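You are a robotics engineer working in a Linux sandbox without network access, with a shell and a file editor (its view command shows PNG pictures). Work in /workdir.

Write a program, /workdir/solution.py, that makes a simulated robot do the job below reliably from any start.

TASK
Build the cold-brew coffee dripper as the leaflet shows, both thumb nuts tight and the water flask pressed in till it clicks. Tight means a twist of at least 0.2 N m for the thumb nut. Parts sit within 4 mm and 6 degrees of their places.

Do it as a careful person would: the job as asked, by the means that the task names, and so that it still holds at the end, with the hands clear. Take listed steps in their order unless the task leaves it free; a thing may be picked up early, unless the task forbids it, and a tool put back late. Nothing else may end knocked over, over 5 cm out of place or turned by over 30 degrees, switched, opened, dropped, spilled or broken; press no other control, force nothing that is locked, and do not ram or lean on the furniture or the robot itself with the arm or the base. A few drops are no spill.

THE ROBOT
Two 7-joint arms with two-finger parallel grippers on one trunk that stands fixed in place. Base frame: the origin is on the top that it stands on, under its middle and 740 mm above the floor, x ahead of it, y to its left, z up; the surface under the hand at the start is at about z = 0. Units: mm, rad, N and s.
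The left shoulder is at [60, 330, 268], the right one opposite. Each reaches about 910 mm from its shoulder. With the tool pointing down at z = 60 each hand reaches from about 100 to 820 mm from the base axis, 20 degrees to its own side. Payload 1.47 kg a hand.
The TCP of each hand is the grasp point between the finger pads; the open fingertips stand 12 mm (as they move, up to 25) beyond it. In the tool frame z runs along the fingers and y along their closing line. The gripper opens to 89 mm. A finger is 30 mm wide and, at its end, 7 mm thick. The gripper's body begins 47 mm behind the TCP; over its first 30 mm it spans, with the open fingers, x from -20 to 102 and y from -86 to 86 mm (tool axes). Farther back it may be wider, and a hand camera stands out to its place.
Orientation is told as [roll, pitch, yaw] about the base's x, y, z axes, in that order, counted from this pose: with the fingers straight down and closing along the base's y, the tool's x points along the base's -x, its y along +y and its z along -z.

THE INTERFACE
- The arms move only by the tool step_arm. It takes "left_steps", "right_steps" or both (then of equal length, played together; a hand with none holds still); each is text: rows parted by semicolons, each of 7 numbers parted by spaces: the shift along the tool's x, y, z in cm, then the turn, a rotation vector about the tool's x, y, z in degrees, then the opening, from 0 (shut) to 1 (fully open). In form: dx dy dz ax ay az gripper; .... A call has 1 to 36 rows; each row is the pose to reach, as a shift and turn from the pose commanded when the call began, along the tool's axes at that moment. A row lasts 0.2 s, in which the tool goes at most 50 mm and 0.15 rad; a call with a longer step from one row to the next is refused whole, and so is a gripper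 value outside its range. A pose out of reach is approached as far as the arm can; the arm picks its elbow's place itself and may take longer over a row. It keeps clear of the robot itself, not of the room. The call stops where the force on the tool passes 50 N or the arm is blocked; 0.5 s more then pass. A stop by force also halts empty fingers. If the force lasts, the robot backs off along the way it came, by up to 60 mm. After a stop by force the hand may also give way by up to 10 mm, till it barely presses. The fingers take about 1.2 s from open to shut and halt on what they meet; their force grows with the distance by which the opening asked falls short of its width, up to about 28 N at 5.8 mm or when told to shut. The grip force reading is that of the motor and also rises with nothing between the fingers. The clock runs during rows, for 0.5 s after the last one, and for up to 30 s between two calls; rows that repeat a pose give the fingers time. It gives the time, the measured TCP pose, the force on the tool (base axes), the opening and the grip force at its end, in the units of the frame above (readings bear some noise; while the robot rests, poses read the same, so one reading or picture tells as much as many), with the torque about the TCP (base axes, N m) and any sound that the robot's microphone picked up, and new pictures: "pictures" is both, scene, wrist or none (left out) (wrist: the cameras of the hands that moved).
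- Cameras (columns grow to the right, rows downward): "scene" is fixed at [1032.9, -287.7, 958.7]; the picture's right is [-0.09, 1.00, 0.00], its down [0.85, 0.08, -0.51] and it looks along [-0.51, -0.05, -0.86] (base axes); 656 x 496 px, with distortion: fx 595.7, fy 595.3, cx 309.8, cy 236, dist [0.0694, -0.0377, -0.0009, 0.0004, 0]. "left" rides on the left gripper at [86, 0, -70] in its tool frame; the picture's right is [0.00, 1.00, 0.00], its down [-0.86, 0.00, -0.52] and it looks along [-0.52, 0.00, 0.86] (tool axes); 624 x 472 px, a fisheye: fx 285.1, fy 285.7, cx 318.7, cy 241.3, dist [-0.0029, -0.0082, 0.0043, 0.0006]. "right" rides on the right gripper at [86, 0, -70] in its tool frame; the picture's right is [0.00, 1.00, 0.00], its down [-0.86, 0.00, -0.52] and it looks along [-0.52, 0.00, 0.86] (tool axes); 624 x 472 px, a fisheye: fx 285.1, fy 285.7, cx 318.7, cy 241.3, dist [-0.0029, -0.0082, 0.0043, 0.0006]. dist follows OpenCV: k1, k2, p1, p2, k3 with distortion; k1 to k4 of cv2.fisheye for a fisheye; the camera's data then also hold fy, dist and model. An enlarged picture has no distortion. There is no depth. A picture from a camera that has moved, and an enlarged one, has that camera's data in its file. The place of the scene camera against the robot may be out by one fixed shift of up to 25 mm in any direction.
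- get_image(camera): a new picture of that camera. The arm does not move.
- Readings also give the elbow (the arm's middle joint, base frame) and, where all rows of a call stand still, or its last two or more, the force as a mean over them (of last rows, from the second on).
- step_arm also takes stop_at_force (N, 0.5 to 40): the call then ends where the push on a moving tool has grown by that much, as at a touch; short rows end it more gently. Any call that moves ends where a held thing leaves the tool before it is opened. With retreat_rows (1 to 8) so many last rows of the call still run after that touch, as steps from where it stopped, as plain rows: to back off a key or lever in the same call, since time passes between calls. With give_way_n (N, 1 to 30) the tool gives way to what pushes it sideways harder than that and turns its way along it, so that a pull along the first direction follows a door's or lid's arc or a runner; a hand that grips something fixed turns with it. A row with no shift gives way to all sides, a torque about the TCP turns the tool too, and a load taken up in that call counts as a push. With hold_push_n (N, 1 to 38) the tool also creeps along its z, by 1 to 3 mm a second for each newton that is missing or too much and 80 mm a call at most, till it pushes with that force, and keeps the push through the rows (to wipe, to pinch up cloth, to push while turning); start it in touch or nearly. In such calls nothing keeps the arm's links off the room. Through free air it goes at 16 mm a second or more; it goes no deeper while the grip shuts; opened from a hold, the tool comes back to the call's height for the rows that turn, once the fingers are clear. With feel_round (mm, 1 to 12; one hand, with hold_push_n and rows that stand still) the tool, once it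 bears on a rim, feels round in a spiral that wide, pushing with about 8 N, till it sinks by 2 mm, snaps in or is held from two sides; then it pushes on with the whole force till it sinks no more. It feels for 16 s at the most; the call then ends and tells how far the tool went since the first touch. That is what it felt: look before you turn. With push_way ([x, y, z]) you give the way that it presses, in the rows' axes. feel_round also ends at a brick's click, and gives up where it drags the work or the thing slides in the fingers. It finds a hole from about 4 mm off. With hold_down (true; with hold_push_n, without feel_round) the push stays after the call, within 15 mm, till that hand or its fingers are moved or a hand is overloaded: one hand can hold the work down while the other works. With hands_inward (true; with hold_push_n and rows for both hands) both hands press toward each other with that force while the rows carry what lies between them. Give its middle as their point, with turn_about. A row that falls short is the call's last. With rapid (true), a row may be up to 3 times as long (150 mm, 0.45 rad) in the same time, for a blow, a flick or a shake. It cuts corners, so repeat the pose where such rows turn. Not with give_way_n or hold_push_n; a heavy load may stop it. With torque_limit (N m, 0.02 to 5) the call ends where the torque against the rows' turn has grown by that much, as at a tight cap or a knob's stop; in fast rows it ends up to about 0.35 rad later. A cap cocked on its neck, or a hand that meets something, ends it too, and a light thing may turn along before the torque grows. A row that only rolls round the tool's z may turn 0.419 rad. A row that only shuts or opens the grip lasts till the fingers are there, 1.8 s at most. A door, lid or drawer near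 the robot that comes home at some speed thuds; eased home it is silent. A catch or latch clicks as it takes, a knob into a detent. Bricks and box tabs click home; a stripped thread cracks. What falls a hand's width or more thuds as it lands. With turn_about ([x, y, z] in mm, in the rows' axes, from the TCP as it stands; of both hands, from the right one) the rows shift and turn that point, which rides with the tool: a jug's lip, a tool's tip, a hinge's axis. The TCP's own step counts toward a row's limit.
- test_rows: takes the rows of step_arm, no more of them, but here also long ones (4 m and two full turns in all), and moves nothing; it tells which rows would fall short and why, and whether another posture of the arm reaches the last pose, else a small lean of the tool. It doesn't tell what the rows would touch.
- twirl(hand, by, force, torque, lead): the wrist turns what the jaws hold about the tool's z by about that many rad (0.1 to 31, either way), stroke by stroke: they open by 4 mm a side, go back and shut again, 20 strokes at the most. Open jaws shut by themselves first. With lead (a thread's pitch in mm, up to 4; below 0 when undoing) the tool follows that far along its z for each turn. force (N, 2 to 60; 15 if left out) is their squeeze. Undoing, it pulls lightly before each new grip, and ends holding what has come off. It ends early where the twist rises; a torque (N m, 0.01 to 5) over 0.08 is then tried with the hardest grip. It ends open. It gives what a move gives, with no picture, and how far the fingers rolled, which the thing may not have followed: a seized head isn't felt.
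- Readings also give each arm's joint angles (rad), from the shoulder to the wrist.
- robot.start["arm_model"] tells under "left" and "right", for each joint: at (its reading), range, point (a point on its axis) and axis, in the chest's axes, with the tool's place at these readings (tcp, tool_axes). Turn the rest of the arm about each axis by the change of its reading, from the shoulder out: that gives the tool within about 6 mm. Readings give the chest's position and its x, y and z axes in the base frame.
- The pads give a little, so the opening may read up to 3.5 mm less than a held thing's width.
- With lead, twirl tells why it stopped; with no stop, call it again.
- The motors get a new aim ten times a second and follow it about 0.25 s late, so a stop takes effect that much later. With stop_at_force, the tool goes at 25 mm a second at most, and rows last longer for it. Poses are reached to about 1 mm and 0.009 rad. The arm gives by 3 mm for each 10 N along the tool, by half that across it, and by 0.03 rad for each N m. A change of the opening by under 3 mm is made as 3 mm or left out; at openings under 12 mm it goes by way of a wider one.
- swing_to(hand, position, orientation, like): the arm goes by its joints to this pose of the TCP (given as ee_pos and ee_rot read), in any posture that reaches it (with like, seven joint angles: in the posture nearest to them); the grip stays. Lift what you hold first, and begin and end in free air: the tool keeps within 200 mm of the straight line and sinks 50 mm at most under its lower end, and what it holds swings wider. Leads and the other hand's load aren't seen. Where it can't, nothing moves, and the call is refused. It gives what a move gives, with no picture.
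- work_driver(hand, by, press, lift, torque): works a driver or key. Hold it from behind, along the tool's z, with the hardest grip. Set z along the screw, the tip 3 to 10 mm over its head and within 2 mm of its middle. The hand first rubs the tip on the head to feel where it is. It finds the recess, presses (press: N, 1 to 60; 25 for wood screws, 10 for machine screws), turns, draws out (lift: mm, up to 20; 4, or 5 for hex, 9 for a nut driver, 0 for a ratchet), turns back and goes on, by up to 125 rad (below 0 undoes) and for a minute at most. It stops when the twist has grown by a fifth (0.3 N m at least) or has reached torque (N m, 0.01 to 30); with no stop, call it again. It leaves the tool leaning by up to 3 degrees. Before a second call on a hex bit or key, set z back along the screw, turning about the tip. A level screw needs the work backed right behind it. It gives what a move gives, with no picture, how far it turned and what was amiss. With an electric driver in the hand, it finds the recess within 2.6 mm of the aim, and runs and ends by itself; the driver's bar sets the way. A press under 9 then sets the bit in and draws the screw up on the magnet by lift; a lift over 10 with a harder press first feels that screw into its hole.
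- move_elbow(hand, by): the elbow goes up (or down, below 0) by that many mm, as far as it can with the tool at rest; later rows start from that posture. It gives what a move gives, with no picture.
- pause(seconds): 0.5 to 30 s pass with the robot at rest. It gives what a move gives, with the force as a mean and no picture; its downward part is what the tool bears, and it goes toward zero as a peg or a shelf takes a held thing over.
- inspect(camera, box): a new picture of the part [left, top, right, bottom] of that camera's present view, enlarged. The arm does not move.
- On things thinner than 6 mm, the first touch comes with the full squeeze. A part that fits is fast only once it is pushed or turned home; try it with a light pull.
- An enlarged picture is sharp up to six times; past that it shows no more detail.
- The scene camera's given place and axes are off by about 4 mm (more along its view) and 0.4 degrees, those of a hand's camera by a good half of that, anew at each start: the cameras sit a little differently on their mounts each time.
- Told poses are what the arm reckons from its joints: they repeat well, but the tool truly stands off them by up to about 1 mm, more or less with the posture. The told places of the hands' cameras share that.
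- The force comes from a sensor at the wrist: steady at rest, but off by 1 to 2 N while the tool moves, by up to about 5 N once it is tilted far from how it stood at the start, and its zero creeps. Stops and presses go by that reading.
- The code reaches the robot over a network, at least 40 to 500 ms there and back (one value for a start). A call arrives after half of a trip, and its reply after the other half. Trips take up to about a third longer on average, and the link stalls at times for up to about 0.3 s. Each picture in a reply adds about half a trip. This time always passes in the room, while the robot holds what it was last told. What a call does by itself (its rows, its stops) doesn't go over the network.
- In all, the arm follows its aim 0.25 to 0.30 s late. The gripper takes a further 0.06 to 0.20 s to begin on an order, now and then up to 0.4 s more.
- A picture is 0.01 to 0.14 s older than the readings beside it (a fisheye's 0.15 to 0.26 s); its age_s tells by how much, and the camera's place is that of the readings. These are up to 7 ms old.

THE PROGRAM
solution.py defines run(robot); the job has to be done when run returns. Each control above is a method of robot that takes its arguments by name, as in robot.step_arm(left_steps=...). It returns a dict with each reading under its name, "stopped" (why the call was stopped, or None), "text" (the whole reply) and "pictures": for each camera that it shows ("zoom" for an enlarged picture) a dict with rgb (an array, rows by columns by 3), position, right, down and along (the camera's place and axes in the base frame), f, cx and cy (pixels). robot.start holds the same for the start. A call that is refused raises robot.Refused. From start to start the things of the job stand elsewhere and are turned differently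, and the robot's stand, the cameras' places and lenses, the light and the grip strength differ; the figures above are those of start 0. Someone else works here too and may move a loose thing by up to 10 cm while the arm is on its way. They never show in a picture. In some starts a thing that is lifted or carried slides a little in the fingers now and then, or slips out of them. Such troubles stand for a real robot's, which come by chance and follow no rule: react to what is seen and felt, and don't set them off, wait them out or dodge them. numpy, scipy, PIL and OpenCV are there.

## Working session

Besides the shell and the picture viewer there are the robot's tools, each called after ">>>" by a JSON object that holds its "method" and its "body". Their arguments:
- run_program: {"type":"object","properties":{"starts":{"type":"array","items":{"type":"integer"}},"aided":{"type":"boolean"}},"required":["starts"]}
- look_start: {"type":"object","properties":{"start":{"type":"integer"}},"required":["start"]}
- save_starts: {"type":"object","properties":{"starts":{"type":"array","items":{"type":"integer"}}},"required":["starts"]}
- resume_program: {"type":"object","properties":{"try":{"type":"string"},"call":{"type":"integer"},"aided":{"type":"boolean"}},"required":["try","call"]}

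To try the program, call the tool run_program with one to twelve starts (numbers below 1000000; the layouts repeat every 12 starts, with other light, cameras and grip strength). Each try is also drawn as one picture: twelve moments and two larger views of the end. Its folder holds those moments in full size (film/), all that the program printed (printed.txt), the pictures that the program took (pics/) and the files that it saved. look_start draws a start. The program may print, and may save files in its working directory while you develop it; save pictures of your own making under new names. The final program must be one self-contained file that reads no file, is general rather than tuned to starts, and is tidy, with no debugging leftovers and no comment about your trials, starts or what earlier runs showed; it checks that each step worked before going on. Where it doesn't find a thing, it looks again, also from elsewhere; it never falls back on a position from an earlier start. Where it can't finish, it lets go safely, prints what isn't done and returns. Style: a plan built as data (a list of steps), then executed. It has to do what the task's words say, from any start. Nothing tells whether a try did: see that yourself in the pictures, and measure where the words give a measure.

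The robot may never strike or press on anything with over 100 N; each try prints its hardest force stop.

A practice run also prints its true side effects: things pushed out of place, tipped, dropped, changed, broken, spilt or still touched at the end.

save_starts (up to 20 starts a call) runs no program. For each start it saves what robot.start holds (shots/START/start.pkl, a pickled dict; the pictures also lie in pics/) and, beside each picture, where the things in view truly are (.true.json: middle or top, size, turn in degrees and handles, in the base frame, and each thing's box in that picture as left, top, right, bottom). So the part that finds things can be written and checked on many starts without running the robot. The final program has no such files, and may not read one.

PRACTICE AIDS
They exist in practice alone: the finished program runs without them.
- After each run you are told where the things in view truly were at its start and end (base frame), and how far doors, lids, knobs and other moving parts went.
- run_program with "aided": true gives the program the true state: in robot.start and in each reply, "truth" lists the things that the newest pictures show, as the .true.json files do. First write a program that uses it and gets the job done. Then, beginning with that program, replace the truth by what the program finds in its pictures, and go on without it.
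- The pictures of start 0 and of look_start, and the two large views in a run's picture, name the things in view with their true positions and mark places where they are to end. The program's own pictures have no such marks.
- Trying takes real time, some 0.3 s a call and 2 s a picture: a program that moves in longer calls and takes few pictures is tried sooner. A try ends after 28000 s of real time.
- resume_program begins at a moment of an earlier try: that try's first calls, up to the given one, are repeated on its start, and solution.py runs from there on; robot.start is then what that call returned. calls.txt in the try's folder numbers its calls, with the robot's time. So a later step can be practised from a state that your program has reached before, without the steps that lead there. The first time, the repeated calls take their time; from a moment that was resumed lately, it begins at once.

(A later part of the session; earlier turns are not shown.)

>>> {"method": "run_program", "body": {"starts": [36,42,38,39,45,28,29,31]}}

```text
start 36: the program ran to its end; ended at 1387 s after 566 calls; force stops 0; side effects: none; picture: runs/021_start36/film.png
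truly, at the start (base frame, mm): stepped post middle [438.0, -184.0, 27.0], turned 51.0 degrees; stepped post middle [484.0, -138.0, 27.0], turned 51.0 degrees; small carafe middle [196.0, -309.0, 44.0], turned 161.0 degrees; wide shelf middle [509.0, -396.0, 24.0], turned -135.0 degrees; grounds glass middle [225.0, -95.0, 46.0], turned 175.0 degrees; drip sieve middle [378.0, 0.0, 31.0], turned -56.0 degrees; narrow shelf middle [587.0, -474.0, 24.0], turned -135.0 degrees; drip valve middle [170.0, -218.0, 34.0], turned -98.0 degrees; flask lid middle [77.0, -112.0, 26.0], turned 15.0 degrees; thumb nut middle [709.0, -375.0, 19.0], turned -100.0 degrees; thumb nut middle [697.0, -249.0, 8.0], turned 62.0 degrees; water flask middle [200.0, 70.0, 40.0], turned -165.0 degrees; dripper leaflet middle [377.0, -683.0, 133.0], turned 137.0 degrees; dripper plinth middle [354.0, -269.0, 30.0], turned 135.0 degrees; dripper parts board middle [396.0, -226.0, 20.0], turned 135.0 degrees
truly, at the end (base frame, mm): stepped post middle [301.0, -215.0, 142.0], turned -137.0 degrees; stepped post middle [407.0, -321.0, 142.0], turned -137.0 degrees; small carafe middle [353.0, -267.0, 84.0], turned -122.0 degrees; wide shelf middle [354.0, -268.0, 146.0], turned 135.0 degrees; grounds glass middle [354.0, -268.0, 164.0], turned 130.0 degrees; drip sieve middle [356.0, -267.0, 194.0], turned -85.0 degrees; narrow shelf middle [354.0, -268.0, 246.0], turned -45.0 degrees; drip valve middle [354.0, -268.0, 246.0], turned 7.0 degrees; flask lid middle [354.0, -267.0, 348.0], turned -90.0 degrees; thumb nut middle [407.0, -321.0, 259.0], turned -110.0 degrees; thumb nut middle [301.0, -215.0, 259.0], turned 51.0 degrees; water flask middle [354.0, -268.0, 298.0], turned 3.0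 degrees; water filter funnel middle [-28.0, -933.0, 339.0], turned -135.0 degrees; filter jug middle [-10.0, -915.0, 235.0], turned -135.0 degrees; dripper leaflet middle [377.0, -683.0, 133.0], turned 137.0 degrees
The dripper is built.

start 42: the program ran to its end; ended at 1684 s after 614 calls; force stops 0; side effects: none; picture: runs/021_start42/film.png
truly, at the start (base frame, mm): stepped post middle [438.0, -184.0, 27.0], turned 48.0 degrees; stepped post middle [484.0, -138.0, 27.0], turned 48.0 degrees; small carafe middle [365.0, -20.0, 50.0], turned 44.0 degrees; wide shelf middle [509.0, -396.0, 24.0], turned -135.0 degrees; grounds glass middle [246.0, -96.0, 46.0], turned -102.0 degrees; drip sieve middle [211.0, 93.0, 31.0], turned -66.0 degrees; narrow shelf middle [587.0, -474.0, 24.0], turned -135.0 degrees; drip valve middle [120.0, -72.0, 34.0], turned -10.0 degrees; flask lid middle [71.0, -160.0, 22.0], turned -39.0 degrees; thumb nut middle [646.0, -245.0, 19.0], turned -39.0 degrees; thumb nut middle [712.0, -287.0, 12.0], turned 155.0 degrees; water flask middle [167.0, -241.0, 40.0], turned -116.0 degrees; dripper leaflet middle [440.0, -704.0, 133.0], turned 137.0 degrees; dripper parts board middle [396.0, -226.0, 20.0], turned 135.0 degrees; dripper plinth middle [354.0, -269.0, 30.0], turned 135.0 degrees
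truly, at the end (base frame, mm): stepped post middle [406.0, -322.0, 142.0], turned -137.0 degrees; stepped post middle [301.0, -216.0, 142.0], turned -137.0 degrees; small carafe middle [355.0, -267.0, 84.0], turned 104.0 degrees; wide shelf middle [354.0, -268.0, 146.0], turned 135.0 degrees; grounds glass middle [354.0, -269.0, 164.0], turned -131.0 degrees; drip sieve middle [356.0, -268.0, 194.0], turned -125.0 degrees; narrow shelf middle [354.0, -269.0, 246.0], turned -45.0 degrees; drip valve middle [355.0, -269.0, 246.0], turned -55.0 degrees; flask lid middle [355.0, -270.0, 348.0], turned 36.0 degrees; thumb nut middle [301.0, -216.0, 259.0], turned -34.0 degrees; thumb nut middle [406.0, -322.0, 259.0], turned -64.0 degrees; water flask middle [355.0, -270.0, 298.0], turned -71.0 degrees; filter jug middle [-10.0, -915.0, 235.0], turned -135.0 degrees
set in the flask: the right hand was held up
The dripper is built.

start 38: the program ran to its end; ended at 4056 s after 1873 calls; force stops 0; side effects: tower valve on the floor; picture: runs/021_start38/film.png
truly, at the start (base frame, mm): stepped post middle [438.0, -184.0, 27.0], turned 52.0 degrees; stepped post middle [484.0, -138.0, 27.0], turned 52.0 degrees; small carafe middle [83.0, -130.0, 50.0], turned 120.0 degrees; wide shelf middle [509.0, -396.0, 24.0], turned -135.0 degrees; grounds glass middle [203.0, 93.0, 46.0], turned 11.0 degrees; drip sieve middle [456.0, -25.0, 27.0], turned -176.0 degrees; narrow shelf middle [587.0, -474.0, 24.0], turned -135.0 degrees; drip valve middle [356.0, 86.0, 17.0], turned 23.0 degrees; flask lid middle [149.0, -45.0, 26.0], turned 82.0 degrees; thumb nut middle [371.0, -424.0, 19.0], turned -159.0 degrees; thumb nut middle [718.0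, -283.0, 8.0], turned -159.0 degrees; water flask middle [178.0, -292.0, 32.0], turned -112.0 degrees; dripper plinth middle [354.0, -269.0, 30.0], turned 135.0 degrees; dripper leaflet middle [388.0, -686.0, 133.0], turned 137.0 degrees; dripper parts board middle [396.0, -226.0, 20.0], turned 135.0 degrees
truly, at the end (base frame, mm): stepped post middle [407.0, -322.0, 142.0], turned 133.0 degrees; stepped post middle [301.0, -216.0, 142.0], turned -137.0 degrees; small carafe middle [355.0, -268.0, 84.0], turned 149.0 degrees; wide shelf middle [354.0, -268.0, 146.0], turned 135.0 degrees; grounds glass middle [353.0, -268.0, 164.0], turned -64.0 degrees; drip sieve middle [355.0, -267.0, 194.0], turned 156.0 degrees; narrow shelf middle [354.0, -268.0, 246.0], turned -45.0 degrees; drip valve middle [127.0, 27.0, -693.0], turned -80.0 degrees; flask lid middle [149.0, -45.0, 26.0], turned 82.0 degrees; thumb nut middle [407.0, -322.0, 259.0], turned -159.0 degrees; thumb nut middle [301.0, -216.0, 259.0], turned -158.0 degrees; water flask middle [178.0, -292.0, 32.0], turned -112.0 degrees; water filter funnel middle [-28.0, -933.0, 339.0], turned -135.0 degrees; filter jug middle [-10.0, -915.0, 235.0], turned -135.0 degrees; dripper leaflet middle [388.0, -686.0, 133.0], turned 137.0 degrees
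set in the valve: the valve slipped out of the fingers
set in the valve: can't find the valve
set in the valve: can't find the valve
set in the valve: can't find the valve
set in the valve: can't find the valve
set in the valve: can't find the valve
set in the valve: can't find the valve
set in the valve: can't find the valve
Not done: set in the valve; set in the flask; press the flask in; set in the lid

start 39: the program ran to its end; ended at 1556 s after 539 calls; force stops 0; side effects: none; picture: runs/021_start39/film.png
truly, at the start (base frame, mm): stepped post middle [438.0, -184.0, 27.0], turned 53.0 degrees; stepped post middle [484.0, -138.0, 27.0], turned 53.0 degrees; small carafe middle [165.0, -144.0, 50.0], turned -52.0 degrees; wide shelf middle [509.0, -396.0, 24.0], turned -135.0 degrees; grounds glass middle [334.0, -28.0, 46.0], turned 79.0 degrees; drip sieve middle [403.0, 32.0, 26.0], turned 128.0 degrees; narrow shelf middle [587.0, -474.0, 24.0], turned -135.0 degrees; drip valve middle [91.0, -181.0, 23.0], turned -117.0 degrees; flask lid middle [185.0, 123.0, 20.0], turned -166.0 degrees; thumb nut middle [704.0, -268.0, 8.0], turned 178.0 degrees; thumb nut middle [516.0, -89.0, 11.0], turned 130.0 degrees; water flask middle [208.0, -67.0, 40.0], turned 134.0 degrees; dripper leaflet middle [376.0, -657.0, 133.0], turned 135.0 degrees; dripper plinth middle [354.0, -269.0, 30.0], turned 135.0 degrees; dripper parts board middle [396.0, -226.0, 20.0], turned 135.0 degrees
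truly, at the end (base frame, mm): stepped post middle [301.0, -216.0, 142.0], turned -136.0 degrees; stepped post middle [407.0, -322.0, 142.0], turned -137.0 degrees; small carafe middle [352.0, -268.0, 84.0], turned -27.0 degrees; wide shelf middle [354.0, -269.0, 146.0], turned 135.0 degrees; grounds glass middle [354.0, -268.0, 164.0], turned 64.0 degrees; drip sieve middle [355.0, -267.0, 194.0], turned 97.0 degrees; narrow shelf middle [353.0, -268.0, 246.0], turned -45.0 degrees; drip valve middle [353.0, -269.0, 246.0], turned -87.0 degrees; flask lid middle [353.0, -269.0, 348.0], turned 131.0 degrees; thumb nut middle [301.0, -216.0, 259.0], turned 159.0 degrees; thumb nut middle [407.0, -322.0, 259.0], turned 109.0 degrees; water flask middle [353.0, -269.0, 298.0], turned 99.0 degrees; water filter funnel middle [-28.0, -933.0, 339.0], turned -135.0 degrees; filter jug middle [-10.0, -915.0, 235.0], turned -135.0 degrees; dripper leaflet middle [376.0, -657.0, 133.0], turned 135.0 degrees
The dripper is built.

start 45: the program ran to its end; ended at 1769 s after 708 calls; force stops 0; side effects: none; picture: runs/021_start45/film.png
truly, at the start (base frame, mm): stepped post middle [438.0, -184.0, 27.0], turned 55.0 degrees; stepped post middle [484.0, -138.0, 27.0], turned 55.0 degrees; small carafe middle [137.0, -255.0, 42.0], turned -99.0 degrees; wide shelf middle [509.0, -396.0, 24.0], turned -135.0 degrees; grounds glass middle [157.0, 156.0, 28.0], turned 46.0 degrees; drip sieve middle [340.0, 29.0, 31.0], turned 12.0 degrees; narrow shelf middle [587.0, -474.0, 24.0], turned -135.0 degrees; drip valve middle [255.0, 9.0, 34.0], turned -139.0 degrees; flask lid middle [78.0, -183.0, 20.0], turned -169.0 degrees; thumb nut middle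 [774.0, -427.0, 8.0], turned 11.0 degrees; thumb nut middle [607.0, -149.0, 8.0], turned 83.0 degrees; water flask middle [306.0, -76.0, 40.0], turned -53.0 degrees; dripper plinth middle [354.0, -269.0, 30.0], turned 135.0 degrees; dripper parts board middle [396.0, -226.0, 20.0], turned 135.0 degrees; dripper leaflet middle [348.0, -666.0, 133.0], turned 140.0 degrees
truly, at the end (base frame, mm): stepped post middle [407.0, -322.0, 142.0], turned -138.0 degrees; stepped post middle [300.0, -216.0, 142.0], turned -137.0 degrees; small carafe middle [356.0, -266.0, 87.0], turned -114.0 degrees; wide shelf middle [353.0, -268.0, 146.0], turned 135.0 degrees; grounds glass middle [354.0, -269.0, 164.0], turned -133.0 degrees; drip sieve middle [355.0, -268.0, 194.0], turned -34.0 degrees; narrow shelf middle [353.0, -269.0, 246.0], turned -45.0 degrees; drip valve middle [354.0, -269.0, 246.0], turned 176.0 degrees; flask lid middle [354.0, -269.0, 348.0], turned -125.0 degrees; thumb nut middle [407.0, -322.0, 259.0], turned -7.0 degrees; thumb nut middle [300.0, -216.0, 259.0], turned -153.0 degrees; water flask middle [354.0, -269.0, 298.0], turned 101.0 degrees; water filter funnel middle [-28.0, -933.0, 339.0], turned -135.0 degrees; dripper leaflet middle [348.0, -666.0, 133.0], turned 140.0 degrees; filter jug middle [-10.0, -915.0, 235.0], turned -135.0 degrees
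The dripper is built.

start 28: the program ran to its end; ended at 1379 s after 606 calls; force stops 0; side effects: none; picture: runs/021_start28/film.png
truly, at the start (base frame, mm): stepped post middle [438.0, -184.0, 27.0], turned 57.0 degrees; stepped post middle [484.0, -138.0, 27.0], turned 57.0 degrees; small carafe middle [116.0, -227.0, 44.0], turned -127.0 degrees; wide shelf middle [509.0, -396.0, 24.0], turned -135.0 degrees; grounds glass middle [274.0, -109.0, 46.0], turned -136.0 degrees; drip sieve middle [368.0, 2.0, 31.0], turned -92.0 degrees; narrow shelf middle [587.0, -474.0, 24.0], turned -135.0 degrees; drip valve middle [177.0, 117.0, 23.0], turned 128.0 degrees; flask lid middle [113.0, -85.0, 26.0], turned 135.0 degrees; thumb nut middle [708.0, -371.0, 19.0], turned -97.0 degrees; thumb nut middle [714.0, -457.0, 8.0], turned 50.0 degrees; water flask middle [197.0, -146.0, 40.0], turned -146.0 degrees; dripper plinth middle [354.0, -269.0, 30.0], turned 135.0 degrees; dripper parts board middle [396.0, -226.0, 20.0], turned 135.0 degrees; dripper leaflet middle [404.0, -712.0, 133.0], turned 123.0 degrees
truly, at the end (base frame, mm): stepped post middle [406.0, -322.0, 142.0], turned -138.0 degrees; stepped post middle [301.0, -216.0, 142.0], turned -137.0 degrees; small carafe middle [353.0, -268.0, 84.0], turned -157.0 degrees; wide shelf middle [354.0, -269.0, 146.0], turned 135.0 degrees; grounds glass middle [354.0, -269.0, 164.0], turned 178.0 degrees; drip sieve middle [356.0, -269.0, 194.0], turned -123.0 degrees; narrow shelf middle [354.0, -269.0, 246.0], turned -44.0 degrees; drip valve middle [355.0, -270.0, 246.0], turned 68.0 degrees; flask lid middle [354.0, -269.0, 348.0], turned 75.0 degrees; thumb nut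 middle [406.0, -322.0, 259.0], turned -94.0 degrees; thumb nut middle [301.0, -215.0, 259.0], turned 71.0 degrees; water flask middle [355.0, -269.0, 298.0], turned 83.0 degrees; filter jug middle [-10.0, -915.0, 235.0], turned -135.0 degrees; dripper leaflet middle [404.0, -712.0, 133.0], turned 123.0 degrees
set in the carafe: the carafe doesn't sit right
The dripper is built.

start 29: the program crashed; ended at 361 s after 150 calls; force stops 0; side effects: none; picture: runs/021_start29/film.png
truly, at the start (base frame, mm): stepped post middle [438.0, -184.0, 27.0], turned 48.0 degrees; stepped post middle [484.0, -138.0, 27.0], turned 48.0 degrees; small carafe middle [190.0, -343.0, 28.0], turned -36.0 degrees; wide shelf middle [509.0, -396.0, 24.0], turned -135.0 degrees; grounds glass middle [284.0, -91.0, 46.0], turned 23.0 degrees; drip sieve middle [160.0, 96.0, 25.0], turned -120.0 degrees; narrow shelf middle [587.0, -474.0, 24.0], turned -135.0 degrees; drip valve middle [204.0, 48.0, 28.0], turned 110.0 degrees; flask lid middle [88.0, -186.0, 21.0], turned -43.0 degrees; thumb nut middle [474.0, -68.0, 19.0], turned 70.0 degrees; thumb nut middle [343.0, -407.0, 19.0], turned -152.0 degrees; water flask middle [134.0, 13.0, 40.0], turned 144.0 degrees; dripper parts board middle [396.0, -226.0, 20.0], turned 135.0 degrees; dripper leaflet middle [354.0, -698.0, 133.0], turned 121.0 degrees; dripper plinth middle [354.0, -269.0, 30.0], turned 135.0 degrees
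truly, at the end (base frame, mm): stepped post middle [438.0, -184.0, 27.0], turned 48.0 degrees; stepped post middle [484.0, -138.0, 27.0], turned 48.0 degrees; small carafe middle [190.0, -343.0, 28.0], turned -36.0 degrees; wide shelf middle [509.0, -396.0, 24.0], turned -135.0 degrees; grounds glass middle [284.0, -91.0, 46.0], turned 23.0 degrees; drip sieve middle [160.0, 96.0, 25.0], turned -120.0 degrees; narrow shelf middle [587.0, -474.0, 24.0], turned -135.0 degrees; drip valve middle [204.0, 48.0, 28.0], turned 110.0 degrees; flask lid middle [88.0, -186.0, 21.0], turned -43.0 degrees; thumb nut middle [474.0, -68.0, 19.0], turned 70.0 degrees; thumb nut middle [343.0, -407.0, 19.0], turned -152.0 degrees; water flask middle [134.0, 13.0, 40.0], turned 144.0 degrees
Traceback (most recent call last):
  File "solution.py", line 2483, in run
    left = builder.carry_out()
  File "solution.py", line 2226, in carry_out
    getattr(self, step.action)(step)
    ~~~~~~~~~~~~~~~~~~~~~~~~~~^^^^^^
  File "solution.py", line 2278, in survey
    self.scout.survey(step.kinds)
    ~~~~~~~~~~~~~~~~~^^^^^^^^^^^^
  File "solution.py", line 1987, in survey
    self.search(kinds, [])
    ~~~~~~~~~~~^^^^^^^^^^^
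  File "solution.py", line 1975, in search
    kinds = self.gather(kinds, views, poll, doubt)
  File "solution.py", line 1964, in gather
    if not self.confirm(kind, [pose for merit, pose in finds[:3 + doubt] if merit > LIKELY / (1 + doubt)]):
           ~~~~~~~~~~~~^^^^^^^^^^^^^^^^^^^^^^^^^^^^^^^^^^^^^^^^^^^^^^^^^^^^^^^^^^^^^^^^^^^^^^^^^^^^^^^^^^^
  File "solution.py", line 1941, in confirm
    found = self.examine(body)
  File "solution.py", line 1864, in examine
    other = recognise(body.kind, views, middle, [known for known in self.bodies if known is not body])[1]
            ~~~~~~~~~^^^^^^^^^^^^^^^^^^^^^^^^^^^^^^^^^^^^^^^^^^^^^^^^^^^^^^^^^^^^^^^^^^^^^^^^^^^^^^^^^
  File "solution.py", line 908, in recognise
    best = max(map(refined, guesses(kind, views, middle, standing, 1 if kind.folds else 3)), key=merit_of)
                            ~~~~~~~^^^^^^^^^^^^^^^^^^^^^^^^^^^^^^^^^^^^^^^^^^^^^^^^^^^^^^^
  File "solution.py", line 855, in guesses
    patches = [Patch(view, kind, middle, step / 2, known) for view in views]
               ~~~~~^^^^^^^^^^^^^^^^^^^^^^^^^^^^^^^^^^^^^
  File "solution.py", line 787, in __init__
    self.colour = np.where(seen, view.sample(colour_map(view, kind.colour), pixels), 0.4).ravel()
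                                             ~~~~~~~~~~^^^^^^^^^^^^^^^^^^^
  File "solution.py", line 698, in colour_map
    around = cv2.medianBlur(np.clip(tone[..., 2] * 100 + 128, 0, 255).astype(np.uint8), int(25 * scale) * 2 + 1)
cv2.error: OpenCV(4.12.0) /io/opencv/modules/imgproc/src/median_blur.simd.hpp:242: error: (-215:Assertion failed) k < 16 in function 'medianBlur_8u_O1'

start 31: the program ran to its end; ended at 1539 s after 639 calls; force stops 0; side effects: none; picture: runs/021_start31/film.png
truly, at the start (base frame, mm): stepped post middle [438.0, -184.0, 27.0], turned 50.0 degrees; stepped post middle [484.0, -138.0, 27.0], turned 50.0 degrees; small carafe middle [208.0, -191.0, 50.0], turned 4.0 degrees; wide shelf middle [509.0, -396.0, 24.0], turned -135.0 degrees; grounds glass middle [262.0, -49.0, 46.0], turned 153.0 degrees; drip sieve middle [126.0, -122.0, 31.0], turned -61.0 degrees; narrow shelf middle [587.0, -474.0, 24.0], turned -135.0 degrees; drip valve middle [173.0, 101.0, 23.0], turned -108.0 degrees; flask lid middle [98.0, -206.0, 17.0], turned 50.0 degrees; thumb nut middle [586.0, -156.0, 8.0], turned -168.0 degrees; thumb nut middle [627.0, -201.0, 11.0], turned 152.0 degrees; water flask middle [123.0, 7.0, 40.0], turned -89.0 degrees; dripper leaflet middle [392.0, -665.0, 133.0], turned 137.0 degrees; dripper plinth middle [354.0, -269.0, 30.0], turned 135.0 degrees; dripper parts board middle [396.0, -226.0, 20.0], turned 135.0 degrees
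truly, at the end (base frame, mm): stepped post middle [301.0, -216.0, 142.0], turned -136.0 degrees; stepped post middle [407.0, -321.0, 142.0], turned -137.0 degrees; small carafe middle [353.0, -267.0, 84.0], turned -36.0 degrees; wide shelf middle [354.0, -269.0, 146.0], turned 135.0 degrees; grounds glass middle [354.0, -269.0, 164.0], turned 93.0 degrees; drip sieve middle [356.0, -269.0, 194.0], turned -107.0 degrees; narrow shelf middle [355.0, -269.0, 246.0], turned -45.0 degrees; drip valve middle [355.0, -269.0, 246.0], turned -168.0 degrees; flask lid middle [356.0, -268.0, 348.0], turned 125.0 degrees; thumb nut middle [407.0, -321.0, 259.0], turned -164.0 degrees; thumb nut middle [301.0, -216.0, 259.0], turned 143.0 degrees; water flask middle [355.0, -268.0, 298.0], turned 149.0 degrees; water filter funnel middle [-28.0, -933.0, 339.0], turned -135.0 degrees; filter jug middle [-10.0, -915.0, 235.0], turned -135.0 degrees; dripper leaflet middle [392.0, -665.0, 133.0], turned 137.0 degrees
set in the carafe: the carafe doesn't sit right
set in the flask: the flask has moved
set in the lid: the right hand was held up
The dripper is built.
```

```bash
cd /workdir; cat lg; for s in 45 28 31; do echo "#### $s"; awk '/===== set in the carafe/{p=1} /===== set in the wide/{p=0} p' runs/021_start$s/log.txt | cut -c1-190; done
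```

```text
#!/bin/sh
# lg run [grep -v pattern]
f=$(ls -d /workdir/runs/$1*)/log.txt
sed -e "s/'right_steps': //; s/'left_steps': //; s/stop_at_force/saf/; s/stopped in row/row/; s/ (right hand): the force on the tool changed by as much as was asked/ TOUCH/" $f | grep -v "${2:-swing_to\|step_arm r {1}}" | cut -c1-${3:-260}
#### 45
===== set in the carafe
   [258] t571 step_arm r {'right_steps': 1} -> [456.4, -274.8, 154.8] F[-0.1, -0.7, -0.6] g84.0  
   [259] t572 swing_to r {} -> [505.8, -255.6, 304.7] F[-0.4, -0.6, -0.5] g84.0  
   [260] t574 swing_to r {} -> [219.3, -140.8, 168.7] F[-0.4, -0.1, -0.6] g84.0  
   [261] t576 swing_to r {} -> [157.4, -215.8, 91.7] F[-0.5, -0.8, -0.4] g84.0  
  fit#42 track carafe | 0.77 p1.2 [-0.8 -1.1 -0.1] [ 0.3 -0.3  0. ]
   [264] t580 step_arm r {'right_steps': 3, 'stop_at_force': 6} -> [149.3, -231.5, 72.3] F[-0.2, -0.6, -0.7] g84.0  
  fit#43 track carafe | 0.75 p1.2 [0.3 0.  0.3] [-0.1  0.  -0. ]
   [267] t584 step_arm r {'right_steps': 9, 'stop_at_force': 6} -> [140.2, -250.0, 44.3] F[-0.4, -0.7, -0.5] g84.0  
   [268] t586 step_arm r {'right_steps': 1} -> [140.2, -250.0, 45.5] F[0.0, -0.5, 0.1] g58.0  
   [269] t589 step_arm r {'right_steps': 5, 'stop_at_force': 15} -> [140.2, -249.7, 95.4] F[-0.3, -0.6, -1.3] g58.0  
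  fit#44 track_held carafe | 0.76 p1.2 [ 0.2 -0.1  0.5] [ 0.1 -2.   0. ]
   [272] t594 swing_to r {} -> [237.5, -139.0, 242.0] F[-0.3, -0.3, -1.4] g58.0  
   [273] t596 swing_to r {} -> [379.0, -252.2, 455.9] F[0.0, -0.5, -1.3] g58.0  
   [274] t599 swing_to r {} -> [358.9, -264.2, 226.8] F[-0.4, -1.1, -1.7] g58.0  
  fit#45 track_held carafe | 0.74 p3 [ 4.1  0.3 -2.6] [ 1.2 -2.2 -0. ]
  fit#46 track_dripper plinth | 0.88 p1.2 [ 0.2 -0.3  0.2] [ 0.2 -0.2  0. ]
   miss [   2.98    4.31 -118.93] h 137.93 turn 2.27
   [277] t607 step_arm r {'right_steps': 24, 'stop_at_force': 5} -> [360.3, -261.3, 107.9] F[0.1, -0.2, -1.7] g58.0  
  fit#47 track_held carafe | 0.74 p1.2 [ 0.4 -0.2  0.4] [-0.9 -2.6  0. ]
  fit#48 track_dripper plinth | 0.90 p1.2 [-0.2  0.  -0. ] [-0.1  0.1  0. ]
   miss [  2.54   0.85 -10.17] h 19.17 turn 3.10
   [280] t611 step_arm r {'right_steps': 2, 'stop_at_force': 5} -> [361.8, -262.1, 98.1] F[-0.5, -0.3, -1.5] g58.0  
  fit#49 track_held carafe | 0.79 p1.2 [-1.1 -0.  -0.1] [-0.7  2.3  0. ]
  fit#50 track_dripper plinth | 0.90 p1.2 [ 0.3 -0.2  0.1] [-0.  0. -0.]
   miss [-1.78 -1.59 -1.5 ] h 8.50 turn 2.62
   [283] t615 step_arm r {'right_steps': 1, 'stop_at_force': 5} -> [360.8, -262.1, 96.9] F[0.0, -0.8, -1.8] g58.0  
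   [284] t618 step_arm r {'right_steps': 15, 'stop_at_force': 5} -> [360.5, -261.5, 90.2] F[-0.5, -0.4, 0.2] g58.0 stopped in row 10 (right hand): the force on the tool changed by as much as
   stop at 1.12 [-0.5 -0.4  0.2]
   [285] t619 step_arm r {'right_steps': 1} -> [360.5, -261.5, 90.2] F[-0.1, -0.5, -0.3] g84.3  
   [286] t622 step_arm r {'right_steps': 6, 'stop_at_force': 8} -> [389.2, -232.6, 133.9] F[-0.3, -0.1, -0.4] g84.3  
  fit#51 track_dripper plinth | 0.89 p1.2 [0.  0.2 0.1] [-0.1  0.1  0.3]
  fit#52 track carafe | 0.65 p1.2 [-0.5 -0.4  0. ] [ 1.6 -1.3 -0. ]
   seated? [0.27 1.24 1.08] 2.33
#### 28
===== set in the carafe
   [232] t469 step_arm r {'right_steps': 1} -> [356.6, -256.3, 333.2] F[-0.7, 0.2, -0.5] g84.0  
   [233] t471 swing_to r {} -> [284.1, -136.1, 318.0] F[-0.5, -0.1, -0.2] g84.0  
   [234] t473 swing_to r {} -> [120.8, -189.9, 97.8] F[-0.5, 0.5, -0.3] g84.0  
  fit#40 track carafe | 0.81 p1.2 [-0.6 -0.4 -0.1] [-0.5 -0.5 -0.4]
   [237] t475 step_arm r {'right_steps': 3, 'stop_at_force': 6} -> [118.5, -203.7, 77.0] F[-0.5, 0.3, -0.1] g84.0  
  fit#41 track carafe | 0.81 p1.2 [0.4 0.8 0.4] [-0.4 -0.6 -0.4]
   [240] t479 step_arm r {'right_steps': 9, 'stop_at_force': 6} -> [117.9, -221.8, 47.8] F[-0.4, 0.3, -0.4] g84.0  
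   [241] t481 step_arm r {'right_steps': 1} -> [117.9, -221.8, 47.9] F[-0.7, 0.4, -0.1] g58.0  
   [242] t484 step_arm r {'right_steps': 5, 'stop_at_force': 15} -> [117.9, -222.0, 97.4] F[-0.7, 0.3, -1.1] g58.0  
  fit#42 track_held carafe | 0.80 p1.2 [ 1.  -0.3  0.2] [-1.2 -2.2 -0. ]
   [245] t487 swing_to r {} -> [255.6, -141.9, 253.9] F[-0.5, 0.3, -1.2] g58.0  
   [246] t488 swing_to r {} -> [384.2, -256.9, 448.8] F[-0.5, 0.4, -1.2] g58.0  
   [247] t490 swing_to r {} -> [358.2, -264.9, 225.8] F[-0.4, 0.6, -1.0] g58.0  
  fit#43 track_held carafe | 0.77 p3 [ 0.9 -1.1 -1.4] [1.  0.3 0. ]
  fit#44 track_dripper plinth | 0.87 p1.2 [ 0.2  1.  -0.2] [ 0.1 -0.1  0. ]
   miss [   1.62    1.19 -119.57] h 138.57 turn 0.95
   [250] t498 step_arm r {'right_steps': 24, 'stop_at_force': 5} -> [361.0, -264.2, 106.3] F[-0.3, 0.6, -1.0] g58.0  
  fit#45 track_held carafe | 0.78 p3 [1.2 0.9 1.1] [-1.  -6.2 -0. ]
  fit#46 track_dripper plinth | 0.92 p1.2 [ 0.2 -0.1  0.4] [-0.1  0.1  0. ]
   [253] t502 step_arm r {'right_steps': 3, 'stop_at_force': 25} -> [360.4, -264.2, 120.5] F[-0.6, 0.3, -1.4] g58.0  
   [254] t503 swing_to r {} -> [359.7, -263.9, 228.0] F[-0.4, 0.4, -1.2] g58.0  
  fit#47 track_held carafe | 0.78 p1.2 [-0.5 -0.   0.1] [0.3 1.1 0. ]
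  fit#48 track_dripper plinth | 0.88 p1.2 [-0.1 -0.  -0.4] [ 0.1 -0.2  0. ]
   miss [  -1.05   -0.68 -121.77] h 140.77 turn 1.01
   [257] t512 step_arm r {'right_steps': 25, 'stop_at_force': 5} -> [359.4, -263.8, 105.4] F[-0.5, 0.0, -0.9] g58.0  
  fit#49 track_held carafe | 0.81 p1.2 [-0.6  0.2  0.4] [-0.2 -0.6 -0. ]
  fit#50 track_dripper plinth | 0.92 p1.2 [0.1 0.3 0.6] [-0.1  0.2 -0.1]
   miss [-0.63  0.48 -9.63] h 18.63 turn 0.66
   [260] t514 step_arm r {'right_steps': 2, 'stop_at_force': 5} -> [358.8, -264.0, 95.6] F[-0.4, -0.1, -1.2] g58.0  
  fit#51 track_held carafe | 0.85 p1.2 [-0.4  0.1 -0.4] [ 0.3  2.4 -0. ]
  fit#52 track_dripper plinth | 0.90 p1.2 [ 0.1 -0.1 -0.1] [ 0. -0.  0.]
   miss [-1.36 -0.4  -1.51] h 8.51 turn 1.87
   [263] t516 step_arm r {'right_steps': 1, 'stop_at_force': 5} -> [358.8, -263.4, 94.3] F[-0.4, 0.2, -0.8] g58.0  
   [264] t519 step_arm r {'right_steps': 15, 'stop_at_force': 5} -> [358.6, -263.2, 89.5] F[-0.9, 0.2, 0.7] g58.0 stopped in row 9 (right hand): the force on the tool changed by as much as w
   stop at 2.37 [-0.9  0.2  0.7]
   [265] t520 step_arm r {'right_steps': 1} -> [358.6, -263.1, 89.5] F[-0.6, 0.0, 0.1] g84.3  
   [266] t523 step_arm r {'right_steps': 6, 'stop_at_force': 8} -> [383.8, -236.3, 137.4] F[-0.3, 0.8, -0.2] g84.3  
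  fit#53 track_dripper plinth | 0.90 p1.2 [-0.2 -0.4 -0.2] [-0.1  0.   0.1]
  fit#54 track carafe | 0.80 p1.2 [ 0.5  0.3 -0.1] [ 2.9 -3.  -0. ]
   seated? [2.7  3.57 2.5 ] 4.45
   [269] t526 step_arm r {'right_steps': 1} -> [383.7, -236.6, 137.4] F[-0.3, 0.4, -0.6] g88.8  
   [270] t527 swing_to r {} -> [440.6, -203.1, 279.6] F[-0.6, 0.4, -0.3] g88.8  
   [271] t530 swing_to r {} -> [337.1, -339.3, 323.1] F[-0.7, 0.4, -0.2] g88.8  
   [272] t531 swing_to r {} -> [326.4, -333.3, 265.6] F[-0.4, 0.6, -0.1] g88.8  
   [275] t534 swing_to r {} -> [336.8, -339.5, 323.1] F[-0.4, 0.7, -0.4] g88.8  
   [276] t538 swing_to r {} -> [369.8, -260.5, 295.7] F[-0.7, 0.5, -0.2] g88.8  
   [277] t539 swing_to r {} -> [352.8, -265.1, 232.2] F[-0.5, 0.8, -0.1] g88.8  
  fit#55 examine carafe | 0.74 p3 [ 0.4 -0.2 -0.3] [0.4 0.1 0. ]
   alikes [ 0.99 -0.83]
  fit#56 track_dripper plinth | 0.93 p1.2 [-0.2 -0.1 -0.3] [ 0.  -0.1 -0.2]
   seated? [3.16 3.77 2.53] 4.73
SETBACK the carafe doesn't sit right 
===== set in the carafe
   seated? [3.16 3.77 2.53] 4.73
   [280] t543 step_arm r {'right_steps': 1} -> [352.9, -265.3, 232.6] F[-0.5, 0.5, -0.1] g84.0  
   [281] t544 swing_to r {} -> [409.5, -234.0, 332.9] F[-0.7, 0.8, -0.3] g84.0  
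   [282] t546 swing_to r {} -> [386.4, -236.3, 133.9] F[-0.1, 0.2, 0.0] g84.0  
  fit#57 track carafe | 0.72 p1.2 [-0.4  0.4  0. ] [ 0.2 -0.8 -0.1]
   [285] t549 step_arm r {'right_steps': 3, 'stop_at_force': 6} -> [374.2, -247.3, 116.0] F[-0.4, 0.5, -0.3] g84.0  
  fit#58 track carafe | 0.77 p1.2 [-0.2 -0.7 -0.2] [-1.1  1.  -0. ]
   [288] t554 step_arm r {'right_steps': 9, 'stop_at_force': 6} -> [358.9, -264.0, 87.8] F[-0.3, 0.8, -0.2] g84.0  
   [289] t556 step_arm r {'right_steps': 1} -> [358.5, -263.8, 87.9] F[-0.2, 0.3, 0.3] g58.0  
   [290] t562 step_arm r {'right_steps': 14, 'stop_at_force': 15} -> [358.3, -263.7, 227.9] F[-0.3, 0.8, -1.3] g58.0  
  fit#59 track_held carafe | 0.81 p1.2 [ 1.1 -0.4  0.5] [-0.1 -6.4  0. ]
   [293] t564 swing_to r {} -> [358.7, -265.0, 225.7] F[-0.3, 0.3, -1.0] g58.0  
  fit#60 track_held carafe | 0.76 p1.2 [ 0.3 -0.1  0.2] [-0.3 -0.5 -0. ]
  fit#61 track_dripper plinth | 0.88 p1.2 [ 0.2  0.5 -0. ] [ 0.2 -0.1  0.1]
   miss [   0.2     0.44 -121.41] h 140.41 turn 0.79
   [296] t572 step_arm r {'right_steps': 25, 'stop_at_force': 5} -> [357.6, -265.1, 103.7] F[-0.6, 0.7, -1.1] g58.0  
  fit#62 track_held carafe | 0.80 p1.2 [-0.5  0.2  0.1] [-0.3 -0.3 -0. ]
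  fit#63 track_dripper plinth | 0.90 p1.2 [-0.2  0.1  0.3] [-0.1  0.1  0. ]
   miss [ 0.01  0.44 -9.43] h 18.43 turn 0.21
   [299] t575 step_arm r {'right_steps': 2, 'stop_at_force': 5} -> [358.2, -264.6, 93.9] F[-0.4, 0.8, -0.8] g58.0  
  fit#64 track_held carafe | 0.82 p1.2 [-1.3  0.1 -0.1] [0.2 2.  0. ]
  fit#65 track_dripper plinth | 0.90 p1.2 [0.  0.  0.2] [ 0.   0.  -0.1]
   miss [-1.87 -1.51 -1.9 ] h 8.90 turn 1.87
   [302] t577 step_arm r {'right_steps': 1, 'stop_at_force': 5} -> [357.1, -264.9, 93.2] F[-0.1, 0.5, -1.1] g58.0  
   [303] t579 step_arm r {'right_steps': 15, 'stop_at_force': 5} -> [357.1, -265.0, 88.4] F[-0.6, 1.0, 0.1] g58.0 stopped in row 8 (right hand): the force on the tool changed by as much as w
   stop at 2.63 [-0.6  1.   0.1]
   [304] t596 step_arm r {'right_steps': 2, 'hold_push_n': 10, 'feel_round': 3} -> [356.3, -264.9, 85.9] F[-0.7, -1.4, 8.2] g57.7  ['the right tool went since the first touch: [-0.9, 0.0, -2
   [305] t598 step_arm r {'right_steps': 8, 'stop_at_force': 5} -> [356.2, -264.8, 86.0] F[-0.6, 0.4, 0.2] g57.7 stopped in row 4 (right hand): the force on the tool changed by as much as wa
   stop at 0.20 [-0.6  0.4  0.2]
   [306] t599 step_arm r {'right_steps': 1} -> [354.9, -265.4, 86.0] F[-0.4, 0.6, -0.4] g73.9  
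   [307] t603 step_arm r {'right_steps': 8, 'stop_at_force': 8} -> [390.7, -229.9, 148.2] F[-0.6, 0.7, -0.3] g73.9  
  fit#66 track_dripper plinth | 0.89 p1.2 [ 0.2 -0.3  0.1] [-0.1  0.   0. ]
  fit#67 track carafe | 0.82 p1.2 [ 0.3  0.3 -0.1] [-1.3 -0.4  0. ]
   seated? [-0.78  0.87  0.  ] 0.18
#### 31
===== set in the carafe
   [208] t443 step_arm r {'right_steps': 1} -> [453.8, -271.0, 153.3] F[-0.5, 0.6, 0.5] g84.5  
   [209] t444 swing_to r {} -> [481.6, -260.2, 213.5] F[-0.3, 0.6, 0.5] g84.5  
   [210] t446 swing_to r {} -> [208.1, -119.4, 115.5] F[0.4, 0.5, 0.3] g84.5  
  fit#35 track carafe | 0.83 p1.2 [ 0.5 -1.1  0.4] [-0.2 -0.   0. ]
   [213] t451 step_arm r {'right_steps': 6, 'stop_at_force': 6} -> [208.9, -160.4, 76.3] F[0.3, 0.1, 0.2] g84.5  
  fit#36 track carafe | 0.72 p1.2 [ 0.   0.5 -0.1] [ 0.1  0.2 -0. ]
   [216] t456 step_arm r {'right_steps': 9, 'stop_at_force': 6} -> [209.2, -184.2, 52.6] F[0.2, 0.0, 0.2] g84.5  
   [217] t458 step_arm r {'right_steps': 1} -> [208.9, -184.4, 52.6] F[0.0, 0.4, 0.3] g57.9  
   [218] t462 step_arm r {'right_steps': 9, 'stop_at_force': 15} -> [208.7, -184.4, 142.4] F[0.2, -0.3, -0.7] g57.9  
  fit#37 track_held carafe | 0.82 p1.2 [-0.3  0.1  0.9] [ 0.6 -4.1 -0. ]
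   [221] t465 swing_to r {} -> [250.1, -126.3, 232.9] F[0.4, 0.0, -0.7] g57.9  
   [222] t466 swing_to r {} -> [387.9, -249.9, 352.0] F[0.1, -0.4, -0.7] g57.9  
   [223] t468 swing_to r {} -> [357.7, -264.6, 225.5] F[0.0, 0.6, -0.6] g57.9  
  fit#38 track_held carafe | 0.69 p1.2 [ 0.7 -0.6 -0.2] [ 0.3 -0.9  0. ]
  fit#39 track_dripper plinth | 0.84 p1.2 [ 0.1  0.3 -0.2] [ 0.2 -0.1  0.1]
   miss [   0.84    0.92 -120.75] h 139.75 turn 0.73
   [226] t476 step_arm r {'right_steps': 25, 'stop_at_force': 5} -> [357.6, -264.1, 104.8] F[0.0, 0.4, -0.5] g57.9  
  fit#40 track_held carafe | 0.76 p1.2 [ 1.3  0.3 -0. ] [ 0.1 -2.5  0. ]
  fit#41 track_dripper plinth | 0.92 p1.2 [ 0.  -0.1  0.5] [-0.1  0.1  0.1]
   miss [ 2.52  1.78 -9.42] h 18.42 turn 2.86
   [229] t480 step_arm r {'right_steps': 2, 'stop_at_force': 5} -> [359.1, -264.4, 96.7] F[-0.2, 0.5, -0.4] g57.9  
  fit#42 track_held carafe | 0.84 p1.2 [-0.3  0.  -0.4] [-0.3  2.4  0. ]
  fit#43 track_dripper plinth | 0.93 p1.2 [ 0.1 -0.4  0.1] [-0.  0. -0.]
   miss [-1.05 -1.16 -2.03] h 9.03 turn 2.52
   [232] t482 step_arm r {'right_steps': 1, 'stop_at_force': 5} -> [359.4, -264.1, 94.1] F[0.2, 0.6, -0.5] g57.9  
   [233] t485 step_arm r {'right_steps': 14, 'stop_at_force': 5} -> [359.7, -263.7, 89.1] F[-0.4, 0.5, 0.8] g57.9 stopped in row 9 (right hand): the force on the tool changed by as much as w
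   stop at 1.90 [-0.4  0.5  0.8]
   [234] t486 step_arm r {'right_steps': 1} -> [359.7, -263.7, 89.0] F[-0.4, 0.6, 0.3] g73.9  
   [235] t490 step_arm r {'right_steps': 8, 'stop_at_force': 8} -> [396.3, -226.9, 149.7] F[-0.3, 0.6, 0.4] g73.9  
  fit#44 track_dripper plinth | 0.89 p1.2 [ 0.1  0.1 -0.3] [-0.1  0.   0.1]
  fit#45 track carafe | 0.79 p1.2 [ 0.5  0.7 -0.3] [ 3.3 -2.9 -0. ]
   seated? [2.74 3.14 2.05] 4.33
   [238] t494 step_arm r {'right_steps': 1} -> [396.3, -227.0, 149.7] F[-0.1, 0.4, 0.1] g89.0  
   [239] t496 swing_to r {} -> [368.8, -303.7, 484.2] F[0.6, -0.6, 0.3] g89.0  
   [240] t498 swing_to r {} -> [327.6, -332.7, 264.7] F[0.2, -0.4, 0.0] g89.0  
   [243] t501 swing_to r {} -> [338.7, -339.6, 321.9] F[0.4, -0.3, 0.1] g89.0  
   [244] t505 swing_to r {} -> [370.7, -260.7, 294.9] F[0.2, -0.6, -0.1] g89.0  
   [245] t506 swing_to r {} -> [354.0, -265.6, 231.9] F[0.0, 0.2, 0.4] g89.0  
  fit#46 examine carafe | 0.86 p3 [-0.3 -0.3  0.6] [ 0.3 -0.1  0. ]
   alikes [ 1.14 -0.8 ]
  fit#47 track_dripper plinth | 0.93 p1.2 [-0.5 -0.3 -0. ] [ 0.  -0.  -0.1]
   seated? [3.03 3.25 2.68] 4.59
SETBACK the carafe doesn't sit right 
===== set in the carafe
   seated? [3.03 3.25 2.68] 4.59
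   [248] t510 step_arm r {'right_steps': 1} -> [354.1, -265.4, 232.2] F[0.2, 0.1, 0.1] g83.8  
   [249] t512 swing_to r {} -> [410.3, -233.9, 331.9] F[0.4, 0.0, -0.1] g83.8  
   [250] t514 swing_to r {} -> [387.6, -235.6, 134.9] F[-0.5, 0.3, 0.1] g83.8  
  fit#48 track carafe | 0.79 p1.2 [-0.1  0.2 -0.2] [-0.5  0.6  0. ]
   [253] t517 step_arm r {'right_steps': 3, 'stop_at_force': 6} -> [374.7, -247.4, 114.9] F[-0.1, 0.2, -0.1] g83.8  
  fit#49 track carafe | 0.85 p1.2 [-0.1 -0.3 -0.4] [-0.   0.2  0. ]
   [256] t521 step_arm r {'right_steps': 9, 'stop_at_force': 6} -> [359.6, -263.9, 88.6] F[-0.3, 0.6, 0.1] g83.8  
   [257] t523 step_arm r {'right_steps': 1} -> [359.8, -263.6, 88.8] F[-0.5, 0.6, 0.8] g57.9  
   [258] t530 step_arm r {'right_steps': 14, 'stop_at_force': 15} -> [359.7, -263.8, 228.9] F[-0.1, 0.5, -0.8] g57.9  
  fit#50 track_held carafe | 0.87 p1.2 [ 0.4 -0.3  0.5] [ 0.5 -4.4  0. ]
   [261] t532 swing_to r {} -> [358.6, -264.9, 226.3] F[-0.3, 0.6, -0.6] g57.9  
  fit#51 track_held carafe | 0.72 p1.2 [ 0.1 -0.2 -0.1] [ 0.1  0.1 -0. ]
  fit#52 track_dripper plinth | 0.85 p1.2 [ 0.1  0.6 -0.3] [ 0.1 -0.2  0.1]
   miss [   0.09    0.87 -121.23] h 140.23 turn 0.27
   [264] t541 step_arm r {'right_steps': 25, 'stop_at_force': 5} -> [357.8, -263.9, 104.9] F[-0.4, 0.4, -0.5] g57.9  
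  fit#53 track_held carafe | 0.80 p1.2 [0.9 0.4 0.1] [ 0.2 -1.8 -0. ]
  fit#54 track_dripper plinth | 0.94 p1.2 [ 0.4 -0.2  0.4] [-0.1  0.2 -0.1]
   miss [ 1.93  1.22 -9.58] h 18.58 turn 1.76
   [267] t544 step_arm r {'right_steps': 2, 'stop_at_force': 5} -> [359.9, -263.2, 95.1] F[-0.1, 0.6, -0.6] g57.9  
  fit#55 track_held carafe | 0.84 p1.2 [-0.7 -0.1 -0.1] [-0.8  1.4  0. ]
  fit#56 track_dripper plinth | 0.93 p1.2 [ 0.1 -0.  -0.1] [-0.  0.  0.]
   miss [-1.15 -1.67 -1.63] h 8.63 turn 1.42
   [270] t547 step_arm r {'right_steps': 1, 'stop_at_force': 5} -> [358.5, -264.1, 93.9] F[-0.3, 0.6, -0.5] g57.9  
   [271] t549 step_arm r {'right_steps': 15, 'stop_at_force': 5} -> [358.8, -263.8, 89.2] F[-0.5, 0.8, 0.6] g57.9 stopped in row 9 (right hand): the force on the tool changed by as much as w
   stop at 2.51 [-0.5  0.8  0.6]
   [272] t567 step_arm r {'right_steps': 2, 'hold_push_n': 10, 'feel_round': 3} -> [358.1, -263.7, 86.9] F[-0.8, -0.8, 11.7] g57.6  ['the right tool went since the first touch: [-0.9, 0.0, -
   [273] t568 step_arm r {'right_steps': 8, 'stop_at_force': 5} -> [357.9, -263.6, 86.6] F[-0.3, 0.8, 1.0] g57.6 stopped in row 5 (right hand): the force on the tool changed by as much as wa
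   stop at 0.01 [-0.3  0.8  1. ]
   [274] t570 step_arm r {'right_steps': 1} -> [356.9, -263.5, 86.4] F[-0.3, 0.9, 0.1] g73.9  
   [275] t573 step_arm r {'right_steps': 7, 'stop_at_force': 8} -> [389.1, -231.4, 139.6] F[-0.5, 0.3, 0.0] g73.9  
  fit#57 track_dripper plinth | 0.90 p1.2 [ 0.  -0.3  0. ] [-0.   0.   0.1]
  fit#58 track carafe | 0.79 p1.2 [-0.3 -0.2  0.1] [ 0.1 -0.4  0. ]
   seated? [-1.22 -0.07  0.08] 0.23
```

```bash
cd /workdir; awk '/===== set in the valve/{p++} p==1||p==2' runs/021_start38/log.txt | cut -c1-230 | head -50
```

```text
===== set in the valve
   [439] t1163 step_arm r {'right_steps': 1} -> [301.6, -216.1, 343.1] F[0.2, -0.5, -0.6] g67.2  
   [440] t1169 swing_to r {} -> [385.2, 129.2, 92.9] F[0.2, -0.2, -0.7] g67.2  
  fit#117 track valve | 0.84 p1.2 [-0.5 -0.6  0.9] [ 0.   0.  -0.1]
   [443] t1172 step_arm r {'right_steps': 3, 'stop_at_force': 6} -> [380.2, 120.5, 69.7] F[-0.1, -0.2, -0.6] g67.2  
  fit#118 track valve | 0.79 p1.2 [-0.  -0.3  0.7] [-0.  0. -0.]
   [446] t1177 step_arm r {'right_steps': 9, 'stop_at_force': 6} -> [374.3, 109.4, 38.5] F[0.6, -0.4, -0.5] g67.2  
   [447] t1179 step_arm r {'right_steps': 1} -> [373.7, 109.8, 38.6] F[0.1, -0.4, -0.4] g41.2  
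   [448] t1182 step_arm r {'right_steps': 5, 'stop_at_force': 15} -> [373.9, 110.1, 88.5] F[0.4, -0.3, -2.1] g41.2  
  fit#119 track_held valve | 0.77 p1.2 [-1.   0.1  0.2] [ 0.1 -0.3 -0. ]
   [451] t1186 swing_to r {} -> [402.6, 50.1, 146.5] F[2.1, 0.3, 3.3] g13.6 stopped (right hand): the held thing left the tool ['heard: thud, thud, thud, thud']
SETBACK the valve slipped out of the fingers 
===== set in the valve
   [452] t1188 step_arm r {'right_steps': 1} -> [398.6, 51.2, 141.3] F[-0.2, -0.2, -0.6] g24.0  ['heard: thud']
   [453] t1190 step_arm r {'right_steps': 1} -> [398.6, 51.2, 141.2] F[0.1, -0.4, -0.6] g88.8  
   [454] t1194 swing_to r {} -> [439.6, 92.6, 239.4] F[0.2, -0.1, -0.8] g88.8  
   [457] t1198 swing_to r {} -> [322.8, 91.9, 239.4] F[0.1, 0.0, -0.4] g88.8  
   [460] t1202 swing_to r {} -> [323.6, -24.5, 239.4] F[0.1, -0.6, -0.2] g88.8  
   [463] t1209 swing_to r {} -> [440.4, -23.6, 239.4] F[0.4, -0.8, -0.7] g88.8  
gather valve ((-0.6), ([371., 180.,  61.])) ((-0.65), ([287.,   0., 226.])) ((-0.74), ([496., 128., 156.])) ((-0.75), ([523., -20., 233.]))
   [466] t1218 swing_to r {} -> [656.9, -360.8, 253.4] F[0.2, -0.4, -0.5] g88.8  
   [469] t1222 swing_to r {} -> [523.0, -226.5, 253.2] F[0.2, -0.6, -0.7] g88.8  
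   [472] t1225 swing_to r {} -> [380.1, -87.4, 252.9] F[0.0, -0.4, -0.7] g88.8  
   [475] t1234 swing_to r {} -> [257.4, 33.0, 253.3] F[0.0, -0.5, -0.7] g88.8  
   [478] t1238 swing_to r {} -> [602.4, -412.3, 238.6] F[0.3, -0.3, -0.7] g88.8  
   [481] t1243 swing_to r {} -> [467.7, -279.2, 238.7] F[0.0, -0.4, -0.8] g88.8  
   [484] t1246 swing_to r {} -> [332.6, -145.0, 239.0] F[0.3, -0.2, -0.6] g88.8  
   [487] t1249 swing_to r {} -> [198.3, -10.8, 239.4] F[0.1, -0.5, -0.8] g88.8  
   [490] t1253 swing_to r {} -> [536.6, -481.8, 238.9] F[0.2, -0.7, -0.4] g88.8  
   [493] t1256 swing_to r {} -> [466.6, -425.6, 349.6] F[0.0, -0.2, -0.5] g88.8  
   [494] t1258 swing_to r {} -> [381.4, -367.5, 279.9] F[-0.3, -0.9, -0.2] g88.8  
   [497] t1260 swing_to r {} -> [325.2, -284.1, 342.3] F[0.0, -0.8, 0.0] g88.8  
   [498] t1262 swing_to r {} -> [247.2, -232.9, 279.8] F[0.3, -0.8, 0.1] g88.8  
   [501] t1265 swing_to r {} -> [255.9, -232.5, 329.9] F[0.1, -0.8, 0.0] g88.8  
   [502] t1271 swing_to r {} -> [133.4, -79.0, 238.6] F[0.3, -0.8, -0.3] g88.8  
gather valve ((0.39), ([441., 254.,  18.])) ((-0.17), ([ 215., -495.,   32.])) ((-0.27), ([581., -96.,  21.])) ((-0.61), ([352., 372.,  65.])) ((-0.61), ([381., 172.,  63.]))
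   [505] t1287 swing_to r {} -> [241.4, 92.9, 382.8] F[0.3, -0.8, -0.4] g88.8  
   [506] t1290 swing_to r {} -> [453.2, 226.7, 143.4] F[0.2, -0.6, -0.4] g88.8  
   [509] t1297 swing_to r {} -> [412.9, 252.2, 143.0] F[0.2, -0.7, -0.1] g88.8  
  fit#120 examine valve | 0.35 p3 [ 0.7  4.  -7.1] [-2.   4.3 -2. ]
   alikes [-0.18 -0.07]
  fit#121 examine valve | 0.43 p3 [ 1.2 -0.7 -0.4] [ 0.4 -0.5  0.2]
   [512] t1303 swing_to r {} -> [704.8, -292.4, 244.4] F[0.1, -0.3, -0.3] g88.8  
   [515] t1306 swing_to r {} -> [547.8, -136.9, 244.7] F[-0.6, -0.6, -0.8] g88.8  
   [518] t1309 swing_to r {} -> [392.0, 18.9, 244.3] F[0.3, -0.5, -0.5] g88.8  
   [521] t1312 swing_to r {} -> [279.5, 130.3, 253.3] F[0.4, -0.7, -0.6] g88.8  
   [524] t1316 swing_to r {} -> [584.7, -171.8, 256.2] F[0.5, -0.4, -0.9] g88.8  
   [525] t1318 swing_to r {} -> [553.3, -621.7, 245.6] F[0.3, -0.5, -0.7] g88.8  
   [528] t1322 swing_to r {} -> [399.7, -467.1, 245.5] F[0.4, -0.5, -0.7] g88.8  
   [531] t1326 swing_to r {} -> [339.8, -379.0, 388.5] F[-0.1, -0.6, -0.3] g88.8  
```

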